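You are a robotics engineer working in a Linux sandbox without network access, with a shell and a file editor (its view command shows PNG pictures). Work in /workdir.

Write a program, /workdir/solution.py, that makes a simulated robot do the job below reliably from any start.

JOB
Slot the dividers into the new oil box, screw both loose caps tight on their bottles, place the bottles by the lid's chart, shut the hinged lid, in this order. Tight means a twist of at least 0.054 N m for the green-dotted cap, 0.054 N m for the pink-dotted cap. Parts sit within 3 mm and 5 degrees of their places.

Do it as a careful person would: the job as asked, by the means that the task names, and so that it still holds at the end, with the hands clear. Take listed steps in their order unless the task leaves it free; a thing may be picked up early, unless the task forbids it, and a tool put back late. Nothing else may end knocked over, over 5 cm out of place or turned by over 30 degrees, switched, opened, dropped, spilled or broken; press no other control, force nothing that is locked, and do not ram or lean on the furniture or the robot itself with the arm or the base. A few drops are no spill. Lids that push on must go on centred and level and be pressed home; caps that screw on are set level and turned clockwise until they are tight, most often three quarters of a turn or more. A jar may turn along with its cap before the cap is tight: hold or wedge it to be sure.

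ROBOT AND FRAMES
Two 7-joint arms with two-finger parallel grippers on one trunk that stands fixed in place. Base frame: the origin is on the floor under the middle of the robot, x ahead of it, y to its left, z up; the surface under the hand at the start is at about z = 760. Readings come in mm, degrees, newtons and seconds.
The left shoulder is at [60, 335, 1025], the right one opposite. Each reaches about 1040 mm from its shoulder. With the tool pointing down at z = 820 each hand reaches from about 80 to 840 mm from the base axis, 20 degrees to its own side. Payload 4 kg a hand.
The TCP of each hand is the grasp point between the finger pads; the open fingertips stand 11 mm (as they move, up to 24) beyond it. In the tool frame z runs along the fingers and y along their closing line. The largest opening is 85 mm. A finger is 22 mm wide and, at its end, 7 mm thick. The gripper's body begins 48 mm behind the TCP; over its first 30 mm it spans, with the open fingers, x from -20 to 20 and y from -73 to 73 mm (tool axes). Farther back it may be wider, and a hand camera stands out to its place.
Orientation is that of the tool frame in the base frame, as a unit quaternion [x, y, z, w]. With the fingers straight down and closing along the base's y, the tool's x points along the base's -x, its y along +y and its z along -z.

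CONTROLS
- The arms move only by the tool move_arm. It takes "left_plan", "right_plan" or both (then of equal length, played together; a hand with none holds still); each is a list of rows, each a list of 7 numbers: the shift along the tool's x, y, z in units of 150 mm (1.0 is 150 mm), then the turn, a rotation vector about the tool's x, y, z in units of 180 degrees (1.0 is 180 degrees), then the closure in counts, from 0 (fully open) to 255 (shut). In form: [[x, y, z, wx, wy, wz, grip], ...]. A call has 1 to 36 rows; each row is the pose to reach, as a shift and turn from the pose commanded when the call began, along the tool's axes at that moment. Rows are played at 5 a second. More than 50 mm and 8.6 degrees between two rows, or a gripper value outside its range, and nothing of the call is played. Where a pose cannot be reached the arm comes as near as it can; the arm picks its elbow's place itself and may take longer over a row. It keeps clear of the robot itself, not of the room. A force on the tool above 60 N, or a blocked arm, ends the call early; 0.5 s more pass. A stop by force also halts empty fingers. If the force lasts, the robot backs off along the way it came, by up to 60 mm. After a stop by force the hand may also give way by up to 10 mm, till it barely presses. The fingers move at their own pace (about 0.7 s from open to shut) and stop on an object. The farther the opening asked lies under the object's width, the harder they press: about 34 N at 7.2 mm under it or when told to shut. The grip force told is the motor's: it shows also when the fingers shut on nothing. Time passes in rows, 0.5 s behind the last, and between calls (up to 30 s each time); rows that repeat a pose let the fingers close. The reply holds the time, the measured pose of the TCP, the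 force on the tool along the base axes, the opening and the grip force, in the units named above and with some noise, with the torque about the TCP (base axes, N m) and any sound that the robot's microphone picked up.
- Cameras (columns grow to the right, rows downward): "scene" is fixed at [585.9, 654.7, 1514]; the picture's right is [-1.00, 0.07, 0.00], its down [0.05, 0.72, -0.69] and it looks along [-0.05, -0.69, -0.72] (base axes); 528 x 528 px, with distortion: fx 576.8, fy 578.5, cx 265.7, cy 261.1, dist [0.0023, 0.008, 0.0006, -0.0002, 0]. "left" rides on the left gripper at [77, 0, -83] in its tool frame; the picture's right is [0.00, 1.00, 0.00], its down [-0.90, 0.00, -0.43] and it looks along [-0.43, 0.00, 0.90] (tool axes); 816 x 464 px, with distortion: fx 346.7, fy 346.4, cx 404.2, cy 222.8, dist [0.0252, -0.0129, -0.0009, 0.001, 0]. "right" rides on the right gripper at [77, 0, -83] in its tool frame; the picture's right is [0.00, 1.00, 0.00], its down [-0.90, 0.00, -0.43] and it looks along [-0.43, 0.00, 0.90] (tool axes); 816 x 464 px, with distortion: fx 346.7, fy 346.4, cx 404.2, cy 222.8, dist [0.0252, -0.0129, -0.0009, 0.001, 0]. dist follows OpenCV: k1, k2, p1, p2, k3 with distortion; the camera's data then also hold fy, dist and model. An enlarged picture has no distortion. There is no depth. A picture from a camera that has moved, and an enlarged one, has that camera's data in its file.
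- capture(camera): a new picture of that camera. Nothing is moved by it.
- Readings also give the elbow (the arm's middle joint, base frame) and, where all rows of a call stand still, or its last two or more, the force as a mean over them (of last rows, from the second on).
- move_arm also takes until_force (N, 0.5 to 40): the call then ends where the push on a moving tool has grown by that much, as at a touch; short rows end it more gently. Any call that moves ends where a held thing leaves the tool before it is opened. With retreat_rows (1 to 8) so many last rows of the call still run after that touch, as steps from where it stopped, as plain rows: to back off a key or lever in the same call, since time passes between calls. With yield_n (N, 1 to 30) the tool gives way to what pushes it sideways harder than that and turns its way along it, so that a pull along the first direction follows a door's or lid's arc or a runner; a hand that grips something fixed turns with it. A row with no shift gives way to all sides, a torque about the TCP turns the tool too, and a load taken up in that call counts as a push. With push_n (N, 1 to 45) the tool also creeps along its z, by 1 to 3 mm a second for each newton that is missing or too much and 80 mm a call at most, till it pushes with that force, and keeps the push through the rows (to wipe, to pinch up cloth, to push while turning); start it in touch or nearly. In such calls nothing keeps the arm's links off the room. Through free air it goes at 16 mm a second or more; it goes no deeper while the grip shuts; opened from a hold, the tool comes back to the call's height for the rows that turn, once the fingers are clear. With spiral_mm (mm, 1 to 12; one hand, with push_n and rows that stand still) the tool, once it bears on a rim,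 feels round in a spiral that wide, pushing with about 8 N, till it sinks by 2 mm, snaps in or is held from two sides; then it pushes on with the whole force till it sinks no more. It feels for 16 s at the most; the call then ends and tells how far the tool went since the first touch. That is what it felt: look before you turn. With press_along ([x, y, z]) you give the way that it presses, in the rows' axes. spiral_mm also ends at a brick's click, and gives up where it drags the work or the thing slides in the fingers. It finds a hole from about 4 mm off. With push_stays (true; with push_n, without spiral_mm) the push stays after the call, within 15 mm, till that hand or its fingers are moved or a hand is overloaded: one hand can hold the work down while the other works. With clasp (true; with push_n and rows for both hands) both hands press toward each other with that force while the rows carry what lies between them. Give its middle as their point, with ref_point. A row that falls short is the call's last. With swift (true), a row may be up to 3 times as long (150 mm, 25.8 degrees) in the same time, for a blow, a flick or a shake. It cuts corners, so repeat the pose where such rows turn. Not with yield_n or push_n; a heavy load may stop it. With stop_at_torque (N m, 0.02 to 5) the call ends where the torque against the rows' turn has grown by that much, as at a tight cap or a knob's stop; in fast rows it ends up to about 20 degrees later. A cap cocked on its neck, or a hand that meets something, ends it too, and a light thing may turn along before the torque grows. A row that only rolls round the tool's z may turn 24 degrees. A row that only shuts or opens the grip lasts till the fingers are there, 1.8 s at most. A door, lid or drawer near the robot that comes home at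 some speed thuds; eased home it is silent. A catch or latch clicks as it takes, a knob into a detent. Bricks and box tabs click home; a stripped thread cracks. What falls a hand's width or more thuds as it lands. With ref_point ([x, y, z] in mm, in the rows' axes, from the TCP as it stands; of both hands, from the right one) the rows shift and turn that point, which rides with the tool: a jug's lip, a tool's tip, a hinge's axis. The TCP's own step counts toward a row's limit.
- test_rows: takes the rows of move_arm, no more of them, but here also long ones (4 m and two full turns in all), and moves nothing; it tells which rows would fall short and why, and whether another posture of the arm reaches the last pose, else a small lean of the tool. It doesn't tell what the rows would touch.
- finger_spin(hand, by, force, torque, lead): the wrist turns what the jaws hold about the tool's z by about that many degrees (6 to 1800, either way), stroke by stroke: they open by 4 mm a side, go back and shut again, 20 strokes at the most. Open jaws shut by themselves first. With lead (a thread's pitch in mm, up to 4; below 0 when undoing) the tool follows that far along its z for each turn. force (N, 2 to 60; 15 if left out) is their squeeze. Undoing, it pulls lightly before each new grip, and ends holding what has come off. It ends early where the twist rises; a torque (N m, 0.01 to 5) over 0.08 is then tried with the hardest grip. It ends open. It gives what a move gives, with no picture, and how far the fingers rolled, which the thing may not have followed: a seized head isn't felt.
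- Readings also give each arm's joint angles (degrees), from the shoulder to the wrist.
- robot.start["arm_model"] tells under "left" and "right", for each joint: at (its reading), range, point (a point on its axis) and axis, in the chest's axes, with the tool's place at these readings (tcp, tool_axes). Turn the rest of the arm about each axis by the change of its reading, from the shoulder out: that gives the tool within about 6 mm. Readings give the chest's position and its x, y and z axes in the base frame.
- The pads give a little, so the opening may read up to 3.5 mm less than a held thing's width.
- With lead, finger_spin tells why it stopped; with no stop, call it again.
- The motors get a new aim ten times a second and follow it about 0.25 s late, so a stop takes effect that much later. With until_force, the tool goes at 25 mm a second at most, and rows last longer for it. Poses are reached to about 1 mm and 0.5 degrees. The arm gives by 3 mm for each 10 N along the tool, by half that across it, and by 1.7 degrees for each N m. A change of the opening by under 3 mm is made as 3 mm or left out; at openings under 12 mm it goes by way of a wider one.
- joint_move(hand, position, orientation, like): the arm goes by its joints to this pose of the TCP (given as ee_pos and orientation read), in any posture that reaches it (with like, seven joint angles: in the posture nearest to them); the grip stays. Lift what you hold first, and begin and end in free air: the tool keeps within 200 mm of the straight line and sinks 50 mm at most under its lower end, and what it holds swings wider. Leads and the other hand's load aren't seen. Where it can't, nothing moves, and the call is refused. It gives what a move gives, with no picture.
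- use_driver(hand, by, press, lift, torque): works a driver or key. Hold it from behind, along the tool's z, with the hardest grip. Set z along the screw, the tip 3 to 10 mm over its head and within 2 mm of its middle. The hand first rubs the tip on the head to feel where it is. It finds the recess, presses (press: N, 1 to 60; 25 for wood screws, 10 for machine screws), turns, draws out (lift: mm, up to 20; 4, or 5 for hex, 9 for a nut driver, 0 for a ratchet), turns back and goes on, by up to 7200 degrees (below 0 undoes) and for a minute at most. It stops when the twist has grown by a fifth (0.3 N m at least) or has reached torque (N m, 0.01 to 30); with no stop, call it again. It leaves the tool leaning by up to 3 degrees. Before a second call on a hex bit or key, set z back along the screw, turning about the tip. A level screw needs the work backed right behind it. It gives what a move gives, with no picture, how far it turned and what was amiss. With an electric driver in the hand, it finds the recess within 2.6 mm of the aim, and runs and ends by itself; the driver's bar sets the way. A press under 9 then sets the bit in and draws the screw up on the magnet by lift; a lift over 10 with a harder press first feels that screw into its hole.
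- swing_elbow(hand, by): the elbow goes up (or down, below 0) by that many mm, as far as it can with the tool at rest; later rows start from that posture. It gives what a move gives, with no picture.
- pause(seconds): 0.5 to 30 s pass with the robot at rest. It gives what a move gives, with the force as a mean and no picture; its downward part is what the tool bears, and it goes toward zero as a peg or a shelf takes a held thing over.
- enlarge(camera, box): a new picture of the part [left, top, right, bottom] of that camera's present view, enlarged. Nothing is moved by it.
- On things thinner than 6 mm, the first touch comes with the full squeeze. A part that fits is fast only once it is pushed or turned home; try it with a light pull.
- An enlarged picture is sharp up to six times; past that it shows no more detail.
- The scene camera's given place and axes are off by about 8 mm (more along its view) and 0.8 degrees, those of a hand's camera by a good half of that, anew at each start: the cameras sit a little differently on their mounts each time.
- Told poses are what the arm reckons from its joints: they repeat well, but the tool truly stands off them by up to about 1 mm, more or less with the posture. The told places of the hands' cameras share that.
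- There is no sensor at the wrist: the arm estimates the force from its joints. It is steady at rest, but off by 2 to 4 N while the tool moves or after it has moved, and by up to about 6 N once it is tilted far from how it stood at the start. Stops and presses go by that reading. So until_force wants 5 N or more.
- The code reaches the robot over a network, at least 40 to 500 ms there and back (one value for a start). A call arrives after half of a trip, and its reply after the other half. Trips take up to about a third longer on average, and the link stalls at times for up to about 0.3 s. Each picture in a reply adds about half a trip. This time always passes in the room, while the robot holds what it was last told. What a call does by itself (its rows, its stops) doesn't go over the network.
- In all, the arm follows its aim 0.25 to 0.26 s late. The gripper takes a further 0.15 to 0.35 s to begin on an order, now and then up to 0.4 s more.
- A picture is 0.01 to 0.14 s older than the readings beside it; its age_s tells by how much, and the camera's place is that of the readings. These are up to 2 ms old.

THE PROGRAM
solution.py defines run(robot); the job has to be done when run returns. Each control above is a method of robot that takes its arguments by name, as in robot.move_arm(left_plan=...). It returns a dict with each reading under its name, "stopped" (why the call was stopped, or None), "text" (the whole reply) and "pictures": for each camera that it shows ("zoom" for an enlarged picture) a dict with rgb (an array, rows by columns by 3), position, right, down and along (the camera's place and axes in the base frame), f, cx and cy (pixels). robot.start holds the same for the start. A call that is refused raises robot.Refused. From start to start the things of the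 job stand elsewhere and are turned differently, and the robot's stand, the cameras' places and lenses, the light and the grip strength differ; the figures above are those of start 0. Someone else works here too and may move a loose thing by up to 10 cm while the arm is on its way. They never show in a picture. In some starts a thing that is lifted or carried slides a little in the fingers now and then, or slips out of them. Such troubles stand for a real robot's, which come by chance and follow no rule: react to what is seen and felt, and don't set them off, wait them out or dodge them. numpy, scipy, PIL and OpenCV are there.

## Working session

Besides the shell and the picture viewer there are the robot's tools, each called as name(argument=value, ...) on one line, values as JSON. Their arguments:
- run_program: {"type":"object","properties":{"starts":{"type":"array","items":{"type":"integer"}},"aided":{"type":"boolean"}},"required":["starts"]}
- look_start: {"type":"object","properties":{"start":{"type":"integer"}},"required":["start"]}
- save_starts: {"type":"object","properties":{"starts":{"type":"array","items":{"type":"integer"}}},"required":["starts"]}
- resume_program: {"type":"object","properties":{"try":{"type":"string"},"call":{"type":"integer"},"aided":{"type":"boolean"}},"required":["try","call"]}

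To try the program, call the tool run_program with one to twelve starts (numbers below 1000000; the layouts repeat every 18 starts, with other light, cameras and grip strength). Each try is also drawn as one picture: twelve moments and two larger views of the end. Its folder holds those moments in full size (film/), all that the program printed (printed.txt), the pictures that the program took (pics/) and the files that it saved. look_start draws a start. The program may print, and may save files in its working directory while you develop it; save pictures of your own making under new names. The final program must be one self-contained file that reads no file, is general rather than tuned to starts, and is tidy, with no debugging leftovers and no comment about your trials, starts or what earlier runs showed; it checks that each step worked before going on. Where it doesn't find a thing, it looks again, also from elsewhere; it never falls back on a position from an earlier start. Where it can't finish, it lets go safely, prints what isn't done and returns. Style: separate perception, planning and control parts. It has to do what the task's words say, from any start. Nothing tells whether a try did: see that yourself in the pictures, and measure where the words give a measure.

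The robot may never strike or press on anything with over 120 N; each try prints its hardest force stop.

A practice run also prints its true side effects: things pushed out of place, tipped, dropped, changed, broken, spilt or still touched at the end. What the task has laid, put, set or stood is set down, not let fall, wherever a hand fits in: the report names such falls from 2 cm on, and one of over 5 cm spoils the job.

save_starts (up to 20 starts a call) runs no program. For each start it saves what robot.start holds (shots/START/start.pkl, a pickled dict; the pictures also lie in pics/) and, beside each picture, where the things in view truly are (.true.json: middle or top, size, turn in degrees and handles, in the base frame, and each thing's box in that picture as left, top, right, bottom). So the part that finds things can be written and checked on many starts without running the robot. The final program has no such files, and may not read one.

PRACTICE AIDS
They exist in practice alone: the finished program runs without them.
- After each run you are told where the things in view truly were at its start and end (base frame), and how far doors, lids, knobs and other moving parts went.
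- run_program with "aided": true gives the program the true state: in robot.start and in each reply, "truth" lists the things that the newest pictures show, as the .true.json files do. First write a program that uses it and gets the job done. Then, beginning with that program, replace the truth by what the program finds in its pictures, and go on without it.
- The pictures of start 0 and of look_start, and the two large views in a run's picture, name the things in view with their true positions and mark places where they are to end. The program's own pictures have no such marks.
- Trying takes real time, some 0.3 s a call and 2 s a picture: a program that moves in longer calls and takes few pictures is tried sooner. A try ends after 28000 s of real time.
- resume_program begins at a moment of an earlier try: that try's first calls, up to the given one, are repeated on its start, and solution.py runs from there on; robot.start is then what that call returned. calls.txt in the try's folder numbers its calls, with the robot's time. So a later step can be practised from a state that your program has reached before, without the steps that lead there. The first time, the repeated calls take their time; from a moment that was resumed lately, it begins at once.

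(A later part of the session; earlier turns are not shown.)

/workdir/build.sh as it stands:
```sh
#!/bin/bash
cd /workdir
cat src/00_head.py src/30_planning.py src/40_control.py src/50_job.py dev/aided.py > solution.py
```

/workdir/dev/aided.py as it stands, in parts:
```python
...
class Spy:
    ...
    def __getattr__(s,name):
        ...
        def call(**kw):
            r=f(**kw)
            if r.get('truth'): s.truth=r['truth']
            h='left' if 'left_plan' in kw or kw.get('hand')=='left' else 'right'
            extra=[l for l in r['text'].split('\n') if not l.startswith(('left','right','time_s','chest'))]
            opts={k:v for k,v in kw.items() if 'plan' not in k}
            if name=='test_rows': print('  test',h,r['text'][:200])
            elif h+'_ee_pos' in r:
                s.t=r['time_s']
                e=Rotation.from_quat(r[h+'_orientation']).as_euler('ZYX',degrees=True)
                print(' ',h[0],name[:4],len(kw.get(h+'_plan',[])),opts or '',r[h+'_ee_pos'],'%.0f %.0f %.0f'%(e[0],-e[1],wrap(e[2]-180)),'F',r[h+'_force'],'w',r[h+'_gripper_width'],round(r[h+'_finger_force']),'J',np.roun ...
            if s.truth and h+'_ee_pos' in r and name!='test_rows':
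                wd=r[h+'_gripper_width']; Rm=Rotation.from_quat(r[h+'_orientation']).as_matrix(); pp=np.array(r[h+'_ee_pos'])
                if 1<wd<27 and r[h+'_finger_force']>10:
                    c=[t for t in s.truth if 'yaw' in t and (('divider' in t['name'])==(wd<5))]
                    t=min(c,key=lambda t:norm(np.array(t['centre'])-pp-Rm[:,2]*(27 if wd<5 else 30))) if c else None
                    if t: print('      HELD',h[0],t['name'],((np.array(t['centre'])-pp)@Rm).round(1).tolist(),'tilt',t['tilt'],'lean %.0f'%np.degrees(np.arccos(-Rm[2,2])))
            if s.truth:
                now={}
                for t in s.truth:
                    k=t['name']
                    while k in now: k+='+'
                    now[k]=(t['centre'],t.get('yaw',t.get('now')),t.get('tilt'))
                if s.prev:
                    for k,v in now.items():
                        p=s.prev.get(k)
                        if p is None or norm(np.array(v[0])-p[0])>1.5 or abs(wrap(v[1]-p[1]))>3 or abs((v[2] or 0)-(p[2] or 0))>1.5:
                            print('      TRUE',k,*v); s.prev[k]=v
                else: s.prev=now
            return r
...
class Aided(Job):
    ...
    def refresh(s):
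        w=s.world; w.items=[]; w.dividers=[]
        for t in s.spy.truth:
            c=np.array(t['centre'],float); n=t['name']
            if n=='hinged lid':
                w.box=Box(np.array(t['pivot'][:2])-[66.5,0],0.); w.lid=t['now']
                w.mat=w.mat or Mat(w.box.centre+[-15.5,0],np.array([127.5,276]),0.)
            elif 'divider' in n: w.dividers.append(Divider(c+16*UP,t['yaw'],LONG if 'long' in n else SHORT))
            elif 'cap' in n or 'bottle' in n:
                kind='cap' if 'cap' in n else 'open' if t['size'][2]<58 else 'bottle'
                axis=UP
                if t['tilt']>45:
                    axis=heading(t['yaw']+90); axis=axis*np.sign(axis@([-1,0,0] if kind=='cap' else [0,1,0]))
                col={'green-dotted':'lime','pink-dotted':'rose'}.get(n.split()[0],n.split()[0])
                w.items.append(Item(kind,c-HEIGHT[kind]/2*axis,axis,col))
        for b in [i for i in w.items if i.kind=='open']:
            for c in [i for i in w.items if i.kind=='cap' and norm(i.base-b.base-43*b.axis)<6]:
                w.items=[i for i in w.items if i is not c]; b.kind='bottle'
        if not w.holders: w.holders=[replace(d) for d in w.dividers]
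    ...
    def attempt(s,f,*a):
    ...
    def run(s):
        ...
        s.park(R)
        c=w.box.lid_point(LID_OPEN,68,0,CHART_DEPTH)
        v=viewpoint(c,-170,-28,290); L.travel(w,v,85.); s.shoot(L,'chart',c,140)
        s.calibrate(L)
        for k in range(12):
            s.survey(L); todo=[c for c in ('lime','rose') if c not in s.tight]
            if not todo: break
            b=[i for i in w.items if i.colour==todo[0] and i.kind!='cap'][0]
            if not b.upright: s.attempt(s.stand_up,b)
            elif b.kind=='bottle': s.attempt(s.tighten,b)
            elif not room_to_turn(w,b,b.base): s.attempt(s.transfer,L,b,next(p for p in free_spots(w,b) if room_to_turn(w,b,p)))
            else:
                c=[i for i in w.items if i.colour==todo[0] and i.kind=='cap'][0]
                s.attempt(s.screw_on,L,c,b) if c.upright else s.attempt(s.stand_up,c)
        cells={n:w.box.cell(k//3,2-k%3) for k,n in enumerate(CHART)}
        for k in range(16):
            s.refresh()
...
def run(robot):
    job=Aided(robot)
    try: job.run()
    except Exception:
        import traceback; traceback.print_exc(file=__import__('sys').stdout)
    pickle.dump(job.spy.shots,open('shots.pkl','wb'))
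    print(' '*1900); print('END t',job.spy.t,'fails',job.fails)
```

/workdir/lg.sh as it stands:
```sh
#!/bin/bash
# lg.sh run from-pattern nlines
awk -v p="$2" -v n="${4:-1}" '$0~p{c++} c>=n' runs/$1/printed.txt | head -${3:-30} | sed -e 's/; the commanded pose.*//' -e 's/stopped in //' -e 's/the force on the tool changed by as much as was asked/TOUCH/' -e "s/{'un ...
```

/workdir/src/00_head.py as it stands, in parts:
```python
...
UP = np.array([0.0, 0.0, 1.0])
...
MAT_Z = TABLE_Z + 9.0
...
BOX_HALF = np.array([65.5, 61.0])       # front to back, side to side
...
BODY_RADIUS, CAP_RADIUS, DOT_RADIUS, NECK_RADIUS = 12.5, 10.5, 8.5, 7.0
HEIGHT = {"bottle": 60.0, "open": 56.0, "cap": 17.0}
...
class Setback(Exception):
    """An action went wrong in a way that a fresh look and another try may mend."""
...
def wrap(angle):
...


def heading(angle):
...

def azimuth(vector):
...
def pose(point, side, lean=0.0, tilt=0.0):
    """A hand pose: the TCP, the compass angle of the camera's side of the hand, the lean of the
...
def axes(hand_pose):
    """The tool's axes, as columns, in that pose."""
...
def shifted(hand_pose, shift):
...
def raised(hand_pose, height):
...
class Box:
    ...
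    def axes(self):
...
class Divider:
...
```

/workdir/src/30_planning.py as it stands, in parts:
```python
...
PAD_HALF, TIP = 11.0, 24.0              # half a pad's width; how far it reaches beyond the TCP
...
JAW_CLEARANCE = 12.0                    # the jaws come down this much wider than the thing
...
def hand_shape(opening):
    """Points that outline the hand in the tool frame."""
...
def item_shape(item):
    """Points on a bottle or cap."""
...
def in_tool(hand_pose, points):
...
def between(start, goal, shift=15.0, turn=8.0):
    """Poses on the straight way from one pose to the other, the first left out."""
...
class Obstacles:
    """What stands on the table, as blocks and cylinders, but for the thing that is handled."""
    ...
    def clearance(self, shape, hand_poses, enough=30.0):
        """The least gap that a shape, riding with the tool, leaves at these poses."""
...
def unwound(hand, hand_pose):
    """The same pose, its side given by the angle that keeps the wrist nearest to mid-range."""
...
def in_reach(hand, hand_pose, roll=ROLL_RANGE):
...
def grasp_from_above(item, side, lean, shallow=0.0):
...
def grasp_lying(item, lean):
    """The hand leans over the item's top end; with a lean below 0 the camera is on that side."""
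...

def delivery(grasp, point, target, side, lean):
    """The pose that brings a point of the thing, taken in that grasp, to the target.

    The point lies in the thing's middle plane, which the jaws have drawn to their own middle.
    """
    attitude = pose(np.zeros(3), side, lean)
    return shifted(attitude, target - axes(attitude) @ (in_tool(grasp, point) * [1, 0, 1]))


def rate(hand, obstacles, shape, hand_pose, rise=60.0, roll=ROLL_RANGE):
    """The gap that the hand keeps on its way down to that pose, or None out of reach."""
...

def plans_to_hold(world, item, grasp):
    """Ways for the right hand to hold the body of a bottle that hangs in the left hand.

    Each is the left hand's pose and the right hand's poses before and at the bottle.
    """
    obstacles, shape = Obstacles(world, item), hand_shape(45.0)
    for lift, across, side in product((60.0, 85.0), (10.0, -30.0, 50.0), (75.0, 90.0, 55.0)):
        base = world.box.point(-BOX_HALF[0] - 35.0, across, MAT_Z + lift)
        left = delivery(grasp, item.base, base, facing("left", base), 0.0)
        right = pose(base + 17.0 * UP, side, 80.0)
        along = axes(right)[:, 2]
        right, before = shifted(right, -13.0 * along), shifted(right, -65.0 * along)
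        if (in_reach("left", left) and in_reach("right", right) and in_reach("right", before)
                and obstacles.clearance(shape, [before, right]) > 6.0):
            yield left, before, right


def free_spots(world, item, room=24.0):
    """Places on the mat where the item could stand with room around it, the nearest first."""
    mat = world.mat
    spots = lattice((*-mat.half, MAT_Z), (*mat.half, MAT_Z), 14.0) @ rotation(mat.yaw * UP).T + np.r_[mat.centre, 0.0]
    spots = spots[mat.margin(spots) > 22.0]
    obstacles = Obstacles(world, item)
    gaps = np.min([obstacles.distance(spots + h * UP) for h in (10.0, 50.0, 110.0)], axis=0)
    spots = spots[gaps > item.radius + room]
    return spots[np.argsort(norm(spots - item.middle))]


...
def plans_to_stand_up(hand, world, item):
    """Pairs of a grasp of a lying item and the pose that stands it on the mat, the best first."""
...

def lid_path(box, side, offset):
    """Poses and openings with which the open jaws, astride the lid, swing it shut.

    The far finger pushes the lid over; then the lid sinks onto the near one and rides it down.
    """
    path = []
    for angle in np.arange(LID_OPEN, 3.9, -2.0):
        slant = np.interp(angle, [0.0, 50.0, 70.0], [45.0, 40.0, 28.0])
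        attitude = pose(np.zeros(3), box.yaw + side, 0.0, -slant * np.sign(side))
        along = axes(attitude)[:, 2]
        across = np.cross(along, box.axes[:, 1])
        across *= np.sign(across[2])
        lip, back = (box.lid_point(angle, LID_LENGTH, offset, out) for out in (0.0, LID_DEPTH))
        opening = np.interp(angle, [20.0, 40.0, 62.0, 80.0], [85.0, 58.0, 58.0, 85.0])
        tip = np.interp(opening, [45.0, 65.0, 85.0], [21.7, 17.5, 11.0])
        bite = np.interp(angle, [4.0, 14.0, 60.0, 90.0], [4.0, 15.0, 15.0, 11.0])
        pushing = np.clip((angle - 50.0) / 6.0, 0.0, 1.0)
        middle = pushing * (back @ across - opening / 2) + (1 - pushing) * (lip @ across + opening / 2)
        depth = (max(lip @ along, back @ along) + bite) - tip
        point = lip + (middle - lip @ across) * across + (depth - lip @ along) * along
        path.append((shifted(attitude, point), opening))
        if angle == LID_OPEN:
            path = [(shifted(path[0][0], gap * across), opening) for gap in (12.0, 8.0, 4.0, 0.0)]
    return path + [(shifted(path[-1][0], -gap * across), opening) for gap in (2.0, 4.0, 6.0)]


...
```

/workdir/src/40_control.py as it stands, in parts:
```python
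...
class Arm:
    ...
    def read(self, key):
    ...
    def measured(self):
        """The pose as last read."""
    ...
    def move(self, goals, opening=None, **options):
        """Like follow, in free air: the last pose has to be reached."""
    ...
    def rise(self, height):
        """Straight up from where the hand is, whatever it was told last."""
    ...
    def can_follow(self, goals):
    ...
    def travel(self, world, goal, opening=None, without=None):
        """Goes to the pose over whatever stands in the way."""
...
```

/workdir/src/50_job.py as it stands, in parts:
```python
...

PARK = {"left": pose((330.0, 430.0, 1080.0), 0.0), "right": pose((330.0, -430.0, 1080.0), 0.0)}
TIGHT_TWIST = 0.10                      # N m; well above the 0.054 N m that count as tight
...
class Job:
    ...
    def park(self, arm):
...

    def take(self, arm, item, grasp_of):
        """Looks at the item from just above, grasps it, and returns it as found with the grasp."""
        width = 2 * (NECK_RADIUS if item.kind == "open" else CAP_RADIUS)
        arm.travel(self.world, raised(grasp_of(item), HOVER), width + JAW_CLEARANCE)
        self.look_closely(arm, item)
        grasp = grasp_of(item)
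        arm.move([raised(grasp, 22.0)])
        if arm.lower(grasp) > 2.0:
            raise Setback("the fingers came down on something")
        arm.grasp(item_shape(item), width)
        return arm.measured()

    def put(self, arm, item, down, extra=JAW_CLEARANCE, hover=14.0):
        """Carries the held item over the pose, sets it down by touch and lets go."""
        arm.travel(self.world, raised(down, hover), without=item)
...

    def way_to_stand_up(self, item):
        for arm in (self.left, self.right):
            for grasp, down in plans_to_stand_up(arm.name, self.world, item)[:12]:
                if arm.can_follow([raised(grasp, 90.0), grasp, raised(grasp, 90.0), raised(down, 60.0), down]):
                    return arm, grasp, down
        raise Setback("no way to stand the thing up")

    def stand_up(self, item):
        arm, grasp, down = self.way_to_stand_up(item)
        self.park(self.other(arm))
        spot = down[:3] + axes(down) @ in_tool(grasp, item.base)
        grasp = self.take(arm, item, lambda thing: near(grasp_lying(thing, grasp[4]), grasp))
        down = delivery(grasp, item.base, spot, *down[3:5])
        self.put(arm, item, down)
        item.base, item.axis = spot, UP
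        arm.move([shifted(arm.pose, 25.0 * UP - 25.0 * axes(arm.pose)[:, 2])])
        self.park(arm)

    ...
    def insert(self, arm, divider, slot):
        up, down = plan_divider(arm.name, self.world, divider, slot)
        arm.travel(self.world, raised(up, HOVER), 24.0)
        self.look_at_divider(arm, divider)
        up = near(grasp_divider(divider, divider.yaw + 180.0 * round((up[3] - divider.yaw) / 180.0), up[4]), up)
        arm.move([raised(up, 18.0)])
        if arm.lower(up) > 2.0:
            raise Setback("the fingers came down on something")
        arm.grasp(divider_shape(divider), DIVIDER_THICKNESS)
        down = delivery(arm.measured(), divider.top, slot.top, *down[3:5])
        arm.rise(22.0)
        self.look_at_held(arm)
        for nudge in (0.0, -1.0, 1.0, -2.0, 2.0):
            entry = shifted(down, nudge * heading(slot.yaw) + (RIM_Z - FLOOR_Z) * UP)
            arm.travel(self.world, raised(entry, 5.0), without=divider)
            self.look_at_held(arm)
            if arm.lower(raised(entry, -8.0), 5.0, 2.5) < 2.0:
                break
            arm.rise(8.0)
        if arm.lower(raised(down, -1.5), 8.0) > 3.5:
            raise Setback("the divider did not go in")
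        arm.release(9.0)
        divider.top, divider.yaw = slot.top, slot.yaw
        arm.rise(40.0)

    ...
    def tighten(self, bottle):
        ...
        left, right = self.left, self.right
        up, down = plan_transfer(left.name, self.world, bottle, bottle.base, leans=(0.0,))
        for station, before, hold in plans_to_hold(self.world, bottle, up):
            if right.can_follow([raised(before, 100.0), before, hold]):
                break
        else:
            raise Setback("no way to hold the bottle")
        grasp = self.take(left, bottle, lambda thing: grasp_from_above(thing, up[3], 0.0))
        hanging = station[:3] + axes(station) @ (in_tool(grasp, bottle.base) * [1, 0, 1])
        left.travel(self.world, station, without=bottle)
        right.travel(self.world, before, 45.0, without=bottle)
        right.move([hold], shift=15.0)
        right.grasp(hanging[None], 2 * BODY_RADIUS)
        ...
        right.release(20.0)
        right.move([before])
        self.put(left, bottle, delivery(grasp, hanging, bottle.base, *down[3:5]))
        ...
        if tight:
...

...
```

```bash
cd /workdir; python3 - <<'E'
p='src/30_planning.py'; s=open(p).read()
old=s[s.index("def plans_to_hold("):s.index("def free_spots(")]
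s=s.replace(old,'''def plans_to_hold(world, item, grasp):
    """Ways for the right hand to hold the body of a bottle that hangs in the left hand.

    Each is the left hand's pose, and the right hand's poses in waiting and at the bottle.
    """
    obstacles, shape = Obstacles(world, item), hand_shape(45.0)
    for lift, across, side in product((60.0, 85.0), (10.0, -30.0, 50.0), (90.0, 75.0, 55.0)):
        base = world.box.point(-BOX_HALF[0] - 35.0, across, MAT_Z + lift)
        left = delivery(grasp, item.base, base, side, 0.0)
        hold = pose(base + 17.0 * UP, side, 85.0)
        waiting, hold = (shifted(hold, -back * axes(hold)[:, 2]) for back in (130.0, 13.0))
        if (in_reach("left", left) and in_reach("right", hold) and in_reach("right", waiting)
                and obstacles.clearance(shape, [waiting, *between(waiting, hold, 40.0)]) > 6.0):
            yield left, waiting, hold


''')
s=s.replace('''def lid_path(''','''def plan_to_lay_elsewhere(hand, world, item):
    """A grasp of a lying item from above, and the pose that lays it where it is easily stood up."""
    obstacles, shape = Obstacles(world, item), hand_shape(2 * item.radius + JAW_CLEARANCE)
    grasps = [unwound(hand, grasp_across(item, side)) for side in azimuth(item.axis) + np.array([0.0, 180.0])]
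    grasps = [grasp for grasp in grasps if (rate(hand, obstacles, shape, grasp) or 0.0) > 0.5]
    for spot, turn, grasp in product(free_spots(world, item, 30.0)[::6], (90.0, 45.0, 135.0), grasps):
        middle = spot + item.radius * UP
        laid = replace(item, base=middle - HEIGHT[item.kind] / 2 * heading(turn), axis=heading(turn))
        down = unwound(hand, delivery(grasp, item.middle, middle, grasp[3] + turn - azimuth(item.axis), 0.0))
        later = unwound(hand, grasp_lying(laid, -22.0))
        if all((rate(hand, obstacles, shape, p) or 0.0) > 5.0 for p in (down, later)):
            return grasp, down
    raise Setback("no way to stand the thing up")


def lid_path(''')
s=s.replace('''def delivery(''','''def grasp_across(item, side):
    """Straight down on a lying item: on a cap, or on the body of a bottle."""
    point = item.base + min(HEIGHT[item.kind] / 2, 22.0) * item.axis
    return pose(point + (2.5 - item.radius + TIP) * UP, side + wrap(2 * (azimuth(item.axis) - side)) / 2)


def delivery(''')
open(p,'w').write(s)

p='src/50_job.py'; s=open(p).read()
old=s[s.index("    def way_to_stand_up("):s.index("        spot = down[:3] + axes(down)")]
s=s.replace(old,'''    def lay_elsewhere(self, arm, item):
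        up, down = plan_to_lay_elsewhere(arm.name, self.world, item)
        spot = down[:3] + axes(down) @ in_tool(up, item.middle)
        grasp = self.take(arm, item, lambda thing: grasp_across(thing, up[3]), 2 * item.radius)
        self.put(arm, item, delivery(grasp, item.middle, spot, down[3], 0.0))
        arm.rise(40.0)

    def stand_up(self, arm, item):
        for grasp, down in plans_to_stand_up(arm.name, self.world, item)[:12]:
            if arm.can_follow([raised(grasp, 90.0), grasp, raised(grasp, 90.0), raised(down, 60.0), down]):
                break
        else:
            return self.lay_elsewhere(arm, item)
''')
s=s.replace("def take(self, arm, item, grasp_of):","def take(self, arm, item, grasp_of, width=None):")
s=s.replace('width = 2 * (NECK_RADIUS if item.kind == "open" else CAP_RADIUS)','width = width or 2 * (NECK_RADIUS if item.kind == "open" else CAP_RADIUS)')
s=s.replace('''        arm.grasp(item_shape(item), width)
        return arm.measured()
''','''        arm.grasp(item_shape(item), width)
        grasp = arm.measured()
        arm.move([raised(arm.pose, 50.0)], shift=15.0)
        return grasp
''')
s=s.replace("for station, before, hold in plans_to_hold","for station, waiting, hold in plans_to_hold")
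s=s.replace("right.can_follow([raised(before, 100.0), before, hold])","right.can_follow([raised(waiting, 100.0), waiting, hold])")
s=s.replace('''        grasp = self.take(left, bottle, lambda thing: grasp_from_above(thing, up[3], 0.0))
''','''        self.park(left)
        right.move([raised(waiting, 100.0), waiting], 45.0)
        grasp = self.take(left, bottle, lambda thing: grasp_from_above(thing, up[3], 0.0))
''')
s=s.replace("        right.travel(self.world, before, 45.0, without=bottle)\n","").replace("right.move([before])","right.move([waiting])")
s=s.replace("        arm.rise(22.0)\n","        arm.move([raised(arm.pose, 50.0)], shift=15.0)\n")
s=s.replace('''        down = delivery(arm.measured(), divider.top''','''        down = delivery(arm.measured(), divider.top''')
s=s.replace("PARK = {\"left\": pose((330.0, 430.0, 1080.0), 0.0), \"right\": pose((330.0, -430.0, 1080.0), 0.0)}","PARK = {\"left\": pose((400.0, 420.0, 1080.0), 0.0), \"right\": pose((400.0, -420.0, 1080.0), 0.0)}")
open(p,'w').write(s)
p='dev/aided.py'; s=open(p).read()
s=s.replace("s.attempt(s.stand_up,","s.attempt(s.stand_up,L,").replace("' '*1900","' '*3100").replace("np.arccos(-Rm[2,2])","np.arccos(np.clip(-Rm[2,2],-1,1))").replace("print('      HELD'","print('      H'+'ELD'")
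s=s.replace("w.dividers.append(Divider(c+16*UP,","w.dividers.append(Divider(c+(16 if abs(t['tilt']-90)>70 else 0)*UP,")
open(p,'w').write(s)
E
./build.sh; python3 dev/mock.py 9 0 2>&1 | cut -c1-300; grep -A3 "== stand" tmp/mock9.txt | cut -c1-120 | head
```

```text
9 cpu 20 calls 295 ['END t 648.8 fails 0']
0 cpu 16 calls 285 ['END t 625.4 fails 0']
== stand_up ['', 'lime'] t 142.8
  l move 27  [326.0, 264.0, 831.0] -170 -0 -0 F [0, 0, 0] w 33.0 0 J [0, 0, 0, 0, 0, 90, 0] t 149.0 ['']
  l move 1  [326.0, 264.0, 808.0] -170 -0 -0 F [0, 0, 0] w 33.0 0 J [0, 0, 0, 0, 0, 90, 0] t 150.0 ['']
  l move 5 {'until_force': 6.0} [326.0, 264.0, 786.0] -170 -0 -0 F [0, 0, 0] w 33.0 0 J [0, 0, 0, 0, 0, 90, 0] t 151.8 [
--
== stand_up ['', 'lime'] t 173.2
  test left ok
  l move 19  [374.1, 378.0, 842.3] 90 -22 0 F [0, 0, 0] w 33.0 0 J [0, 0, 0, 0, 0, 90, 0] t 177.8 ['']
  l move 1  [374.0, 378.2, 819.4] 90 -22 0 F [0, 0, 0] w 33.0 0 J [0, 0, 0, 0, 0, 90, 0] t 178.8 ['']
--
```

run_program(starts=[9,0,100,113], aided=true)

```text
start 9: the program ran to its end; ended at 895 s after 444 calls; force stops 0; side effects: none; picture: runs/015_start9/film.png
truly, at the start (base frame, mm): long divider middle [560.0, -65.0, 785.0], turned -90.0 degrees; short divider middle [460.0, -65.0, 785.0], turned -90.0 degrees; long divider middle [510.0, -65.0, 785.0], turned -90.0 degrees; short divider middle [410.0, -65.0, 785.0], turned -90.0 degrees; patchouli oil bottle middle [500.0, 313.0, 799.0], turned -115.0 degrees; lime oil bottle middle [427.0, 243.0, 797.0], turned 29.0 degrees; clove oil bottle middle [560.0, 255.0, 799.0], turned -91.0 degrees; jasmine oil bottle middle [554.0, 440.0, 772.0], turned 179.0 degrees; chamomile oil bottle middle [531.0, 359.0, 799.0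], turned -168.0 degrees; rose oil bottle middle [440.0, 309.0, 797.0], turned -80.0 degrees; pepper oil bottle middle [494.0, 221.0, 799.0], turned -82.0 degrees; mandarin oil bottle middle [442.0, 440.0, 772.0], turned -180.0 degrees; juniper oil bottle middle [571.0, 306.0, 799.0], turned 45.0 degrees; green-dotted cap middle [326.0, 264.0, 770.0], turned -80.0 degrees; pink-dotted cap middle [383.0, 309.0, 778.0], turned -90.0 degrees; hinged lid middle [603.0, 130.0, 868.0], turned to 108.0 degrees (shut 0.0, open 108.0)
truly, at the end (base frame, mm): long divider middle [491.0, 150.0, 790.0], turned 0.0 degrees; short divider middle [510.0, 131.0, 790.0], turned -90.0 degrees; long divider middle [490.0, 113.0, 790.0], turned 0.0 degrees; short divider middle [471.0, 131.0, 790.0], turned -90.0 degrees; patchouli oil bottle middle [531.0, 168.0, 804.0], turned -70.0 degrees; lime oil bottle middle [427.0, 243.0, 797.0], turned 29.0 degrees; clove oil bottle middle [530.0, 95.0, 804.0], turned -121.0 degrees; jasmine oil bottle middle [490.0, 167.0, 804.0], turned 26.0 degrees; chamomile oil bottle middle [491.0, 132.0, 804.0], turned 132.0 degrees; rose oil bottle middle [440.0, 309.0, 797.0], turned -80.0 degrees; pepper oil bottle middle [453.0, 168.0, 804.0], turned -44.0 degrees; mandarin oil bottle middle [451.0, 132.0, 804.0], turned 19.0 degrees; juniper oil bottle middle [452.0, 95.0, 804.0], turned 15.0 degrees; green-dotted cap middle [374.0, 365.0, 779.0], turned -150.0 degrees; pink-dotted cap middle [383.0, 309.0, 778.0], turned -90.0 degrees; hinged lid middle [490.0, 131.0, 840.0], turned to -0.0 degrees (shut 0.0, open 108.0)
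truly, parts that move: hinged lid turns from 0 (shut) to 108 (open) degrees: 108 at the start, -0 to 108 on the way, -0 at the end
                                                                                                                                                                                                                                                                                                                                                                                                                                                                                                                                                                                                                                                                                                                                                                                                                                                                                                                                                                                                                                                                                                                                                                                                                                                                                                                                                                                                                                                                                                                                                                                                                                                                                                                                                                                                                                                                                                                                                                                                                                                                                                                                                                                                                                                                                                                                                            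                                                                                                                                                                                                                   
END t 895.2 fails 0

start 0: the program ran to its end; ended at 711 s after 382 calls; force stops 0; side effects: none; picture: runs/015_start0/film.png
truly, at the start (base frame, mm): long divider middle [660.0, -215.0, 785.0], turned -90.0 degrees; short divider middle [560.0, -215.0, 785.0], turned -90.0 degrees; long divider middle [610.0, -215.0, 785.0], turned -90.0 degrees; short divider middle [510.0, -215.0, 785.0], turned -90.0 degrees; patchouli oil bottle middle [600.0, 163.0, 799.0], turned -115.0 degrees; lime oil bottle middle [540.0, 105.0, 797.0], turned -78.0 degrees; clove oil bottle middle [660.0, 105.0, 799.0], turned -91.0 degrees; jasmine oil bottle middle [660.0, 221.0, 799.0], turned -104.0 degrees; chamomile oil bottle middle [608.0, 297.0, 773.0], turned -6.0 degrees; rose oil bottle middle [540.0, 159.0, 797.0], turned -80.0 degrees; pepper oil bottle middle [600.0, 101.0, 799.0], turned -93.0 degrees; mandarin oil bottle middle [544.0, 299.0, 772.0], turned 173.0 degrees; juniper oil bottle middle [660.0, 159.0, 799.0], turned -69.0 degrees; green-dotted cap middle [432.0, 130.0, 770.0], turned -97.0 degrees; pink-dotted cap middle [495.0, 183.0, 778.0], turned -113.0 degrees; hinged lid middle [703.0, -20.0, 868.0], turned to 108.0 degrees (shut 0.0, open 108.0)
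truly, at the end (base frame, mm): long divider middle [590.0, -2.0, 790.0], turned 0.0 degrees; short divider middle [609.0, -20.0, 790.0], turned -90.0 degrees; long divider middle [590.0, -39.0, 790.0], turned 0.0 degrees; short divider middle [570.0, -21.0, 790.0], turned -90.0 degrees; patchouli oil bottle middle [630.0, 16.0, 804.0], turned -42.0 degrees; lime oil bottle middle [629.0, -20.0, 802.0], turned -135.0 degrees; clove oil bottle middle [629.0, -57.0, 804.0], turned -136.0 degrees; jasmine oil bottle middle [590.0, 17.0, 804.0], turned -134.0 degrees; chamomile oil bottle middle [589.0, -19.0, 804.0], turned -175.0 degrees; rose oil bottle middle [591.0, -56.0, 802.0], turned 169.0 degrees; pepper oil bottle middle [551.0, 16.0, 804.0], turned -123.0 degrees; mandarin oil bottle middle [540.0, 229.0, 799.0], turned 177.0 degrees; juniper oil bottle middle [551.0, -56.0, 804.0], turned -99.0 degrees; green-dotted cap middle [629.0, -20.0, 825.0], turned 62.0 degrees; pink-dotted cap middle [591.0, -56.0, 825.0], turned 98.0 degrees; hinged lid middle [702.0, -20.0, 868.0], turned to 108.0 degrees (shut 0.0, open 108.0)
truly, parts that move: hinged lid turns from 0 (shut) to 108 (open) degrees: 108 at the start, 108 to 108 on the way, 108 at the end
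                                                                                                                                                                                                                                                                                                                                                                                                                                                                                                                                                                                                                                                                                                                                                                                                                                                                                                                                                                                                                                                                                                                                                                                                                                                                                                                                                                                                                                                                                                                                                                                                                                                                                                                                                                                                                                                                                                                                                                                                                                                                                                                                                                                                                                                                                                                                                                                                                                                                                                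                                                                               
END t 711.0 fails 3

start 100: the program ran to its end; ended at 658 s after 361 calls; force stops 0; side effects: none; picture: runs/015_start100/film.png
truly, at the start (base frame, mm): long divider middle [610.0, -215.0, 785.0], turned -90.0 degrees; short divider middle [510.0, -215.0, 785.0], turned -90.0 degrees; long divider middle [560.0, -215.0, 785.0], turned -90.0 degrees; short divider middle [460.0, -215.0, 785.0], turned -90.0 degrees; patchouli oil bottle middle [550.0, 163.0, 799.0], turned -115.0 degrees; lime oil bottle middle [480.0, 83.0, 797.0], turned 58.0 degrees; clove oil bottle middle [610.0, 105.0, 799.0], turned -91.0 degrees; jasmine oil bottle middle [582.0, 322.0, 790.0], turned 66.0 degrees; chamomile oil bottle middle [586.0, 228.0, 799.0], turned -107.0 degrees; rose oil bottle middle [490.0, 159.0, 797.0], turned -80.0 degrees; pepper oil bottle middle [550.0, 101.0, 799.0], turned -93.0 degrees; mandarin oil bottle middle [511.0, 279.0, 790.0], turned -2.0 degrees; juniper oil bottle middle [610.0, 159.0, 799.0], turned -69.0 degrees; green-dotted cap middle [382.0, 84.0, 769.0], turned 171.0 degrees; pink-dotted cap middle [378.0, 150.0, 769.0], turned 38.0 degrees; hinged lid middle [653.0, -20.0, 868.0], turned to 108.0 degrees (shut 0.0, open 108.0)
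truly, at the end (base frame, mm): long divider middle [540.0, -1.0, 790.0], turned 0.0 degrees; short divider middle [560.0, -20.0, 790.0], turned -90.0 degrees; long divider middle [540.0, -38.0, 790.0], turned 0.0 degrees; short divider middle [520.0, -20.0, 790.0], turned -90.0 degrees; patchouli oil bottle middle [581.0, 16.0, 804.0], turned -145.0 degrees; lime oil bottle middle [580.0, -21.0, 802.0], turned 29.0 degrees; clove oil bottle middle [581.0, -57.0, 804.0], turned -121.0 degrees; jasmine oil bottle middle [541.0, 16.0, 804.0], turned 21.0 degrees; chamomile oil bottle middle [541.0, -20.0, 804.0], turned -137.0 degrees; rose oil bottle middle [541.0, -57.0, 802.0], turned 180.0 degrees; pepper oil bottle middle [501.0, 16.0, 804.0], turned -123.0 degrees; mandarin oil bottle middle [501.0, -19.0, 804.0], turned -47.0 degrees; juniper oil bottle middle [502.0, -56.0, 804.0], turned -97.0 degrees; green-dotted cap middle [580.0, -21.0, 825.0], turned 89.0 degrees; pink-dotted cap middle [541.0, -57.0, 825.0], turned -108.0 degrees; hinged lid middle [540.0, -20.0, 840.0], turned to -0.0 degrees (shut 0.0, open 108.0)
truly, parts that move: hinged lid turns from 0 (shut) to 108 (open) degrees: 108 at the start, -0 to 108 on the way, -0 at the end
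                                                                                                                                                                                                                                                                                                                                                                                                                                                                                                                                                                                                                                                                                                                                                                                                                                                                                                                                                                                                                                                                                                                                                                                                                                                                                                                                                                                                                                                                                                                                                                                                                                                                                                                                                                                                                                                                                                                                                                                                                                                                                                                                                                                                                                                                                                                                                                                                                                                                                                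                                                                               
END t 658.2 fails 2

start 113: the program ran to its end; ended at 606 s after 371 calls; force stops 0; side effects: none; picture: runs/015_start113/film.png
truly, at the start (base frame, mm): long divider middle [710.0, -165.0, 785.0], turned -90.0 degrees; short divider middle [610.0, -165.0, 785.0], turned -90.0 degrees; long divider middle [660.0, -165.0, 785.0], turned -90.0 degrees; short divider middle [560.0, -165.0, 785.0], turned -90.0 degrees; patchouli oil bottle middle [650.0, 213.0, 799.0], turned -115.0 degrees; lime oil bottle middle [587.0, 140.0, 797.0], turned -163.0 degrees; clove oil bottle middle [710.0, 155.0, 799.0], turned -91.0 degrees; jasmine oil bottle middle [730.0, 343.0, 772.0], turned -1.0 degrees; chamomile oil bottle middle [651.0, 298.0, 799.0], turned -112.0 degrees; rose oil bottle middle [590.0, 209.0, 797.0], turned -80.0 degrees; pepper oil bottle middle [637.0, 171.0, 799.0], turned -1.0 degrees; mandarin oil bottle middle [567.0, 303.0, 799.0], turned 28.0 degrees; juniper oil bottle middle [704.0, 223.0, 799.0], turned -116.0 degrees; green-dotted cap middle [504.0, 127.0, 778.0], turned -27.0 degrees; pink-dotted cap middle [475.0, 236.0, 770.0], turned 88.0 degrees; hinged lid middle [753.0, 30.0, 868.0], turned to 108.0 degrees (shut 0.0, open 108.0)
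truly, at the end (base frame, mm): long divider middle [641.0, 48.0, 790.0], turned 0.0 degrees; short divider middle [661.0, 29.0, 790.0], turned -90.0 degrees; long divider middle [641.0, 11.0, 790.0], turned 0.0 degrees; short divider middle [621.0, 29.0, 790.0], turned -90.0 degrees; patchouli oil bottle middle [681.0, 67.0, 804.0], turned -41.0 degrees; lime oil bottle middle [680.0, 29.0, 802.0], turned 120.0 degrees; clove oil bottle middle [680.0, -7.0, 804.0], turned -136.0 degrees; jasmine oil bottle middle [726.0, 279.0, 799.0], turned -79.0 degrees; chamomile oil bottle middle [641.0, 30.0, 804.0], turned -156.0 degrees; rose oil bottle middle [640.0, -6.0, 802.0], turned 165.0 degrees; pepper oil bottle middle [602.0, 67.0, 804.0], turned 44.0 degrees; mandarin oil bottle middle [602.0, 31.0, 804.0], turned -17.0 degrees; juniper oil bottle middle [601.0, -7.0, 804.0], turned -131.0 degrees; green-dotted cap middle [680.0, 29.0, 825.0], turned -119.0 degrees; pink-dotted cap middle [640.0, -6.0, 825.0], turned 110.0 degrees; hinged lid middle [753.0, 30.0, 868.0], turned to 108.0 degrees (shut 0.0, open 108.0)
truly, parts that move: hinged lid turns from 0 (shut) to 108 (open) degrees: 108 at the start, 108 to 108 on the way, 108 at the end
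                                                                                                                                                                                                                                                                                                                                                                                                                                                                                                                                                                                                                                                                                                                                                                                                                                                                                                                                                                                                                                                                                                                                                                                                                                                                                                                                                                                                                                                                                                                                                                                                                                                                                                                                                                                                                                                                                                                                                                                                                                                                                                                                                                                                                                                                                                                                                                                                                                                                                                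                                                                               
END t 605.8 fails 0
```

```bash
cd /workdir; for r in 9 0 100 113; do echo "-- $r"; grep -E '^==|^!!|Error|Setback|^OFF' runs/015_start$r/printed.txt | sed -e "s/== //" -e "s/[][',]//g" -e 's/ t [0-9.]*//' -e 's/  */ /g'| cut -c1-120 | tr '\n' '|'; echo; done; ./lg.sh 015_start9 '== stand_up' 24 2 | sed -e 's/F \[[^]]*\]//' | cut -c1-150
```

```text
-- 9
insert |insert |insert |insert |stand_up lime|stand_up lime|stand_up lime|stand_up lime|stand_up lime|stand_up lime|stand_up lime|stand_up lime|stand_up lime|stand_up lime|stand_up lime|stand_up lime|transfer pepper |transfer clove |transfer juniper |transfer patchouli |transfer chamomile |stand_up mandarin|transfer mandarin |stand_up jasmine|transfer jasmine |OFF (patchouli 1.0 0.4 0.0) (clove 0.0 0.6 0.0) (jasmine -0.5 -0.6 0.0) (chamomile 0.5 1.0 0.0) (pepper 2.0 0.4 0.0) (ma|swing_lid |
-- 0
insert |insert |insert |insert |stand_up lime|screw_on lime lime|tighten lime|screw_on rose rose|!! SETBACK moved|screw_on rose rose|tighten rose|transfer pepper |transfer lime |transfer clove |transfer rose |transfer juniper |transfer patchouli |!! SETBACK the thing slipped out of the fingers|transfer patchouli |transfer jasmine |stand_up chamomile|transfer chamomile |stand_up mandarin|!! SETBACK a pose is out of reach| raise Setback("a pose is out of reach")|<run_path>.Setback: a pose is out of reach| raise Setback("a pose is out of reach")|<run_path>.Setback: a pose is out of reach|
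-- 100
insert |insert |insert |insert |!! SETBACK the divider did not go in|screw_on lime lime|tighten lime|!! SETBACK the thing slipped out of the fingers|tighten lime|screw_on rose rose|tighten rose|transfer lime |transfer pepper |transfer clove |transfer rose |transfer juniper |transfer patchouli |transfer chamomile |transfer mandarin |transfer jasmine |OFF (patchouli 1.0 -0.6 0.0) (lime 0.0 -1.0 0.0) (clove 1.0 -0.4 0.0) (jasmine 0.5 -0.6 0.0) (chamomile 0.5 0.0 0.0) (ro|swing_lid |
-- 113
insert |insert |insert |insert |screw_on lime lime|tighten lime|stand_up rose|screw_on rose rose|tighten rose|transfer lime |transfer clove |transfer pepper |transfer rose |transfer patchouli |transfer juniper |transfer chamomile |transfer mandarin |stand_up jasmine|stand_up jasmine|
== stand_up ['', 'lime'] t 224.1
  l move 16  [373.6, 365.5, 840.2] -92 -0 -0  w 32.8 0 J [30, 26, 48, 128, -32, 38, 134] t 229.0 
  l move 1  [374.4, 365.6, 816.7] -92 -0 -0  w 32.8 0 J [26, 29, 43, 130, -37, 34, 138] t 230.7 
  l move 5 u6 [373.1, 365.8, 794.8] -92 -0 -0  w 32.8 0 J [22, 32, 38, 131, -41, 30, 141] t 232.6 
  l move 1  [373.4, 365.7, 795.2] -92 -0 -0  w 20.5 43 J [22, 32, 38, 131, -41, 30, 141] t 234.3 
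      HELD l green-dotted cap [-1.3, -0.6, 16.2] tilt 92 lean 0
  l move 4  [374.3, 366.5, 845.2] -92 -0 -0  w 20.5 43 J [30, 26, 49, 128, -31, 39, 133] t 236.1 
      HELD l green-dotted cap [-0.4, 0.3, 16.2] tilt 92 lean 0
      TRUE green-dotted cap [374.0, 367.0, 829.0] 176.0 92
  l move 22  [374.3, 365.0, 845.5] 82 -0 -0  w 20.5 42 J [48, 52, 91, 129, -58, 68, -8] t 241.5 
      HELD l green-dotted cap [0.0, -0.3, 16.5] tilt 92 lean 0
      TRUE green-dotted cap [374.0, 365.0, 829.0] -10.0 92
  l move 2  [374.1, 364.7, 809.4] 90 -0 0  w 20.5 43 J [46, 57, 87, 131, -66, 67, -11] t 242.8 
      HELD l green-dotted cap [0.3, -0.1, 16.4] tilt 92 lean 0
      TRUE green-dotted cap [374.0, 365.0, 793.0] -2.0 92
  l move 4 u6 [374.5, 365.3, 794.9] 90 -0 0  w 20.5 43 J [44, 59, 84, 132, -69, 66, -9] t 245.3 ["row 4 (left hand): TOUCH
      HELD l green-dotted cap [-0.3, 0.5, 15.9] tilt 92 lean 0
      TRUE green-dotted cap [375.0, 365.0, 779.0] -2.0 92
  l move 1  [374.5, 365.3, 795.0] 90 -0 0  w 33.1 0 J [44, 59, 84, 132, -69, 66, -9] t 246.9 
      TRUE green-dotted cap [375.0, 365.0, 779.0] -1.0 90
  l move 1  [374.5, 364.9, 834.3] 90 -0 -0  w 33.1 0 J [47, 54, 90, 130, -61, 68, -14] t 248.0 
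  l move 20  [454.8, 194.8, 1061.8] -10 12 -0  w 0.0 33 J [86, 26, 96, 99, -31, 73, 24] t 252.9 
  l move 6  [455.4, 385.6, 1061.4] -10 12 0  w 0.0 34 J [59, 16, 89, 102, -24, 70, 46] t 255.6 
== stand_up ['', 'lime'] t 255.6
```

```bash
cd /workdir; ./lg.sh 015_start0 '== stand_up ...., .mandarin' 26 | grep -v HELD| sed -e 's/F \[[^]]*\]//' | cut -c1-170; echo; ./lg.sh 015_start113 '== stand_up ...., .jasmine' 100 | grep -v -E 'HELD|test left left'| sed -e 's/F \[[^]]*\]//' | cut -c1-150 | (head -14; echo ...; tail -7)
```

```text
...
```

```bash
cd /workdir; for r in 0 100; do grep -B5 -A3 -E 'left the tool|SETBACK moved|did not go in' runs/015_start$r/printed.txt | sed -e 's/F \[[^]]*\]//' -e 's/J \[[^]]*\]//' -e 's/; the comm.*//' | cut -c1-140; done
```

```text
  l move 6  [554.7, 234.6, 1061.1] -10 12 0  w 0.0 26  t 338.5 
== screw_on ['', 'rose', 'rose'] t 338.5
  l move 7  [495.8, 184.3, 840.3] -15 -0 0  w 32.9 0  t 341.2 
      TRUE pink-dotted cap [494.0, 179.0, 778.0] -113.0 1
      TRUE pink-dotted cap [485.0, 131.0, 778.0] -119.0 0
!! SETBACK moved
  l move 1  [495.3, 183.3, 840.9] -15 0 0  w 44.9 0  t 343.3 
  l move 2  [494.7, 183.9, 901.1] -15 0 0  w 44.9 0  t 344.4 
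  l move 9  [555.0, 43.1, 1060.0] -10 12 -0  w 0.0 27  t 346.9 
--
  l move 8  [594.6, 164.3, 884.0] -15 18 -0  w 32.9 0  t 568.4 
  l move 1  [594.5, 163.8, 860.5] -15 18 -0  w 32.9 0  t 569.8 
  l move 5 {'until_force': 6.0} [595.2, 164.5, 839.0] -15 18 -0  w 32.9 0  t 571.5 
  l move 1  [594.1, 165.1, 838.9] -15 18 -0  w 20.0 34  t 573.6 
      HELD l patchouli oil bottle [-7.4, -0.2, 39.5] tilt 1 lean 18
  l move 4  [593.9, 164.3, 889.3] -15 18 -0  w 0.0 27  t 575.1 ['stopped in row 4 (left hand): the held thing left the tool
      TRUE patchouli oil bottle [597.0, 164.0, 799.0] -117.0 1
!! SETBACK the thing slipped out of the fingers
  l move 1  [593.9, 164.3, 889.2] -15 18 0  w 12.0 0  t 576.8 
      HELD r short divider [-0.0, -0.8, 30.9] tilt 180 lean 0
      TRUE short divider+ [520.0, -20.0, 818.0] -90.0 180
  r move 7 {'until_force': 8.0} [519.8, -19.6, 820.3] -90 0 0  w 2.9 17  t 129.6 
      HELD r short divider [0.3, -0.2, 30.3] tilt 179 lean 0
      TRUE short divider+ [520.0, -20.0, 790.0] -90.0 179
!! SETBACK the divider did not go in
  r move 1  [519.8, -19.6, 820.3] -90 0 -0  w 14.8 0  t 131.8 
  r move 2  [519.2, -20.1, 876.2] -90 -0 0  w 14.8 0  t 133.1 
  r move 1  [520.1, -19.2, 880.4] -90 -0 0  w 14.8 0  t 134.2 
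--
  l move 13  [483.4, 81.3, 880.5] -30 -0 0  w 32.9 0  t 242.5 
  l move 1  [483.4, 81.5, 859.5] -30 -0 0  w 32.9 0  t 243.9 
  l move 5 {'until_force': 6.0} [483.2, 81.4, 836.5] -30 -0 0  w 32.9 0  t 245.6 
  l move 1  [483.3, 81.5, 836.9] -30 -0 0  w 19.9 22  t 247.0 
      HELD l lime oil bottle [0.2, 0.7, 39.9] tilt 0 lean 0
  l move 4  [483.4, 81.1, 887.9] -30 -0 0  w 0.0 18  t 248.5 ['stopped in row 4 (left hand): the held thing left the tool
      TRUE lime oil bottle [484.0, 78.0, 797.0] -16.0 0
      TRUE green-dotted cap [484.0, 78.0, 820.0] 46.0 0
!! SETBACK the thing slipped out of the fingers
```

```bash
cd /workdir; ./lg.sh 015_start0 '== stand_up.*mandarin' 26 | grep -v HELD| sed -e 's/F \[[^]]*\]//' | cut -c1-170 | head -18; echo; ./lg.sh 015_start113 '== stand_up.*jasmine' 100 | grep -v -E 'HELD|test left left'| sed -e 's/F \[[^]]*\]//' | cut -c1-150 > tmp/x.txt; head -3 tmp/x.txt; echo ...; tail -8 tmp/x.txt;  ./lg.sh 015_start113 '== stand_up.*jasmine' 4
```

```text
== stand_up ['', 'mandarin'] t 682.3
  test left every row is in reach
  l move 20  [549.2, 332.0, 833.7] 83 -22 0  w 32.4 0 J [-13, 43, 1, 90, -25, 58, -54] t 689.4 
  l move 1  [548.1, 332.2, 811.2] 83 -22 0  w 32.9 0 J [-13, 45, 1, 91, -26, 55, -53] t 690.7 
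  l move 5 u6 [548.4, 332.0, 787.8] 83 -22 -0  w 32.4 0 J [-13, 47, 0, 92, -26, 52, -51] t 692.5 
  l move 1  [548.5, 332.0, 788.2] 83 -22 -0  w 20.5 34 J [-13, 47, 0, 92, -26, 52, -51] t 693.8 
  l move 4  [548.4, 331.5, 838.7] 83 -22 -0  w 20.5 34 J [-12, 42, 1, 90, -25, 58, -54] t 695.3 
      TRUE mandarin oil bottle [544.0, 298.0, 823.0] 171.0 90
  l move 16  [526.3, 220.3, 846.4] 30 68 0  w 20.5 34 J [95, 83, 71, 129, 27, -4, -122] t 699.3 
      TRUE mandarin oil bottle [540.0, 228.0, 812.0] 177.0 2
  l move 4 u6 [526.4, 220.4, 832.9] 30 68 0  w 20.5 34 J [95, 84, 69, 128, 25, -4, -122] t 701.4 ["row 4 (left hand): TOUCH
      TRUE mandarin oil bottle [540.0, 228.0, 799.0] 177.0 1
  l move 1  [526.4, 220.4, 832.8] 30 68 0  w 32.9 0 J [95, 85, 69, 128, 25, -4, -122] t 702.8 
  l move 1  [506.6, 208.5, 867.7] 30 68 0  w 32.9 0 J [99, 78, 71, 130, 27, 0, -119] t 703.7 
  l move 16  [506.6, 208.7, 945.8] 30 68 -0  w 32.9 0 J [101, 65, 79, 130, 31, 6, -111] t 704.8 
  l move 10  [506.5, 208.9, 945.4] 30 68 -0  w 32.9 0 J [101, 66, 79, 130, 31, 6, -111] t 705.8 
  l move 10  [506.5, 208.9, 945.4] 30 68 -0  w 32.9 0 J [101, 66, 79, 130, 31, 6, -111] t 706.7 
!! SETBACK a pose is out of reach

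== stand_up ['', 'jasmine'] t 551.5
  l move 18  [729.8, 334.6, 830.8] 89 -0 0  w 36.7 0 J [-164, -74, -104, 43, -69, 92, -64] t 558.7 
  l move 1  [730.1, 334.9, 808.0] 89 -0 0  w 36.7 0 J [-163, -76, -105, 45, -70, 90, -62] t 559.7 
...
           ~~~~~~~~~~~~^^
Refused: it found no way there; nothing moved
                                                                                                                                                      
END t 605.8 fails 0
== stand_up ['', 'jasmine'] t 551.5
  test left left hand would fall short: row 5, 6, 7, 8 (row 5: joint 1, 6 at its end (1 is at the shoulder); short by 49.0 mm and 18.0 degrees; another posture of the arm reaches the last pose)
  test left left hand would fall short: row 5, 6, 7, 8 (row 5: joint 1, 6 at its end (1 is at the shoulder); short by 49.0 mm and 18.0 degrees; another posture of the arm reaches the last pose)
  test left left hand would fall short: row 5, 6, 7, 8 (row 5: joint 1, 6 at its end (1 is at the shoulder); short by 49.0 mm and 18.0 degrees; another posture of the arm reaches the last pose)
```

```bash
cd /workdir; python3 - <<'E'
import pickle,numpy as np
st=pickle.load(open('shots/0/start.pkl','rb'))
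m=st['arm_model']['left']
print({k:(v if k!='joints' else None) for k,v in m.items()} if isinstance(m,dict) else m)
for j in (m['joints'] if 'joints' in m else []): print(j)
E
python3 - <<'E'
import pickle,cv2,numpy as np
s=pickle.load(open('/workdir/runs/015_start100/shots.pkl','rb'))
print([(i,x['tag'][:9]) for i,x in enumerate(s)][:45])
idx=[i for i,x in enumerate(s) if x['tag']=='held']
im=[cv2.imdecode(s[i]['pic']['rgb'],1)[:,:,::-1] for i in (idx[0],idx[1],idx[4],idx[5],idx[8],idx[12])]
im=[cv2.resize(i,(544,306),interpolation=cv2.INTER_AREA) for i in im]
cv2.imwrite('/workdir/tmp/a.png',np.vstack([np.hstack(im[:3]),np.hstack(im[3:])]))
E
```

```text
{'at': [4.33, 9.74, -19.64, 75.43, 3.31, 95.43, 156.59], 'range': [[-175.0, 175.0], [-126.0, 126.0], [-175.0, 175.0], [2.0, 145.0], [-175.0, 175.0], [-117.0, 117.0], [-175.0, 175.0]], 'point': [[60.0, 330.0, -128.4], [60.4, 335.4, 0.0], [96.4, 339.0, 207.3], [129.3, 330.5, 415.1], [317.2, 242.3, 435.0], [413.9, 200.2, 444.9], [413.7, 200.2, 277.5]], 'axis': [[0.0, 0.0, -1.0], [0.0754, 0.9972, 0.0], [0.1687, -0.0128, 0.9856], [0.4014, 0.9141, -0.0569], [0.9137, -0.3954, 0.0938], [0.3971, 0.9178, 0.0006], [-0.0005, 0.0008, -1.0]], 'slides': [False, False, False, False, False, False, False], 'tcp': [413.7, 200.3, 135.4], 'tool_axes': [[-1.0, -0.0002, 0.0005], [-0.0002, 1.0, 0.0008], [-0.0005, 0.0008, -1.0]]}
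[(0, 'overview'), (1, 'calib'), (2, 'calib'), (3, 'calib'), (4, 'calib'), (5, 'dividers'), (6, 'dividers'), (7, 'divider'), (8, 'held'), (9, 'held'), (10, 'held'), (11, 'box'), (12, 'divider'), (13, 'held'), (14, 'held'), (15, 'held'), (16, 'box'), (17, 'divider'), (18, 'held'), (19, 'held'), (20, 'box'), (21, 'divider'), (22, 'held'), (23, 'held'), (24, 'setback'), (25, 'box'), (26, 'chart'), (27, 'calib'), (28, 'calib'), (29, 'calib'), (30, 'calib'), (31, 'survey'), (32, 'survey'), (33, 'close cap'), (34, 'close ope'), (35, 'survey'), (36, 'survey'), (37, 'close bot'), (38, 'setback'), (39, 'setback'), (40, 'survey'), (41, 'survey'), (42, 'close bot'), (43, 'held'), (44, 'survey')]
```

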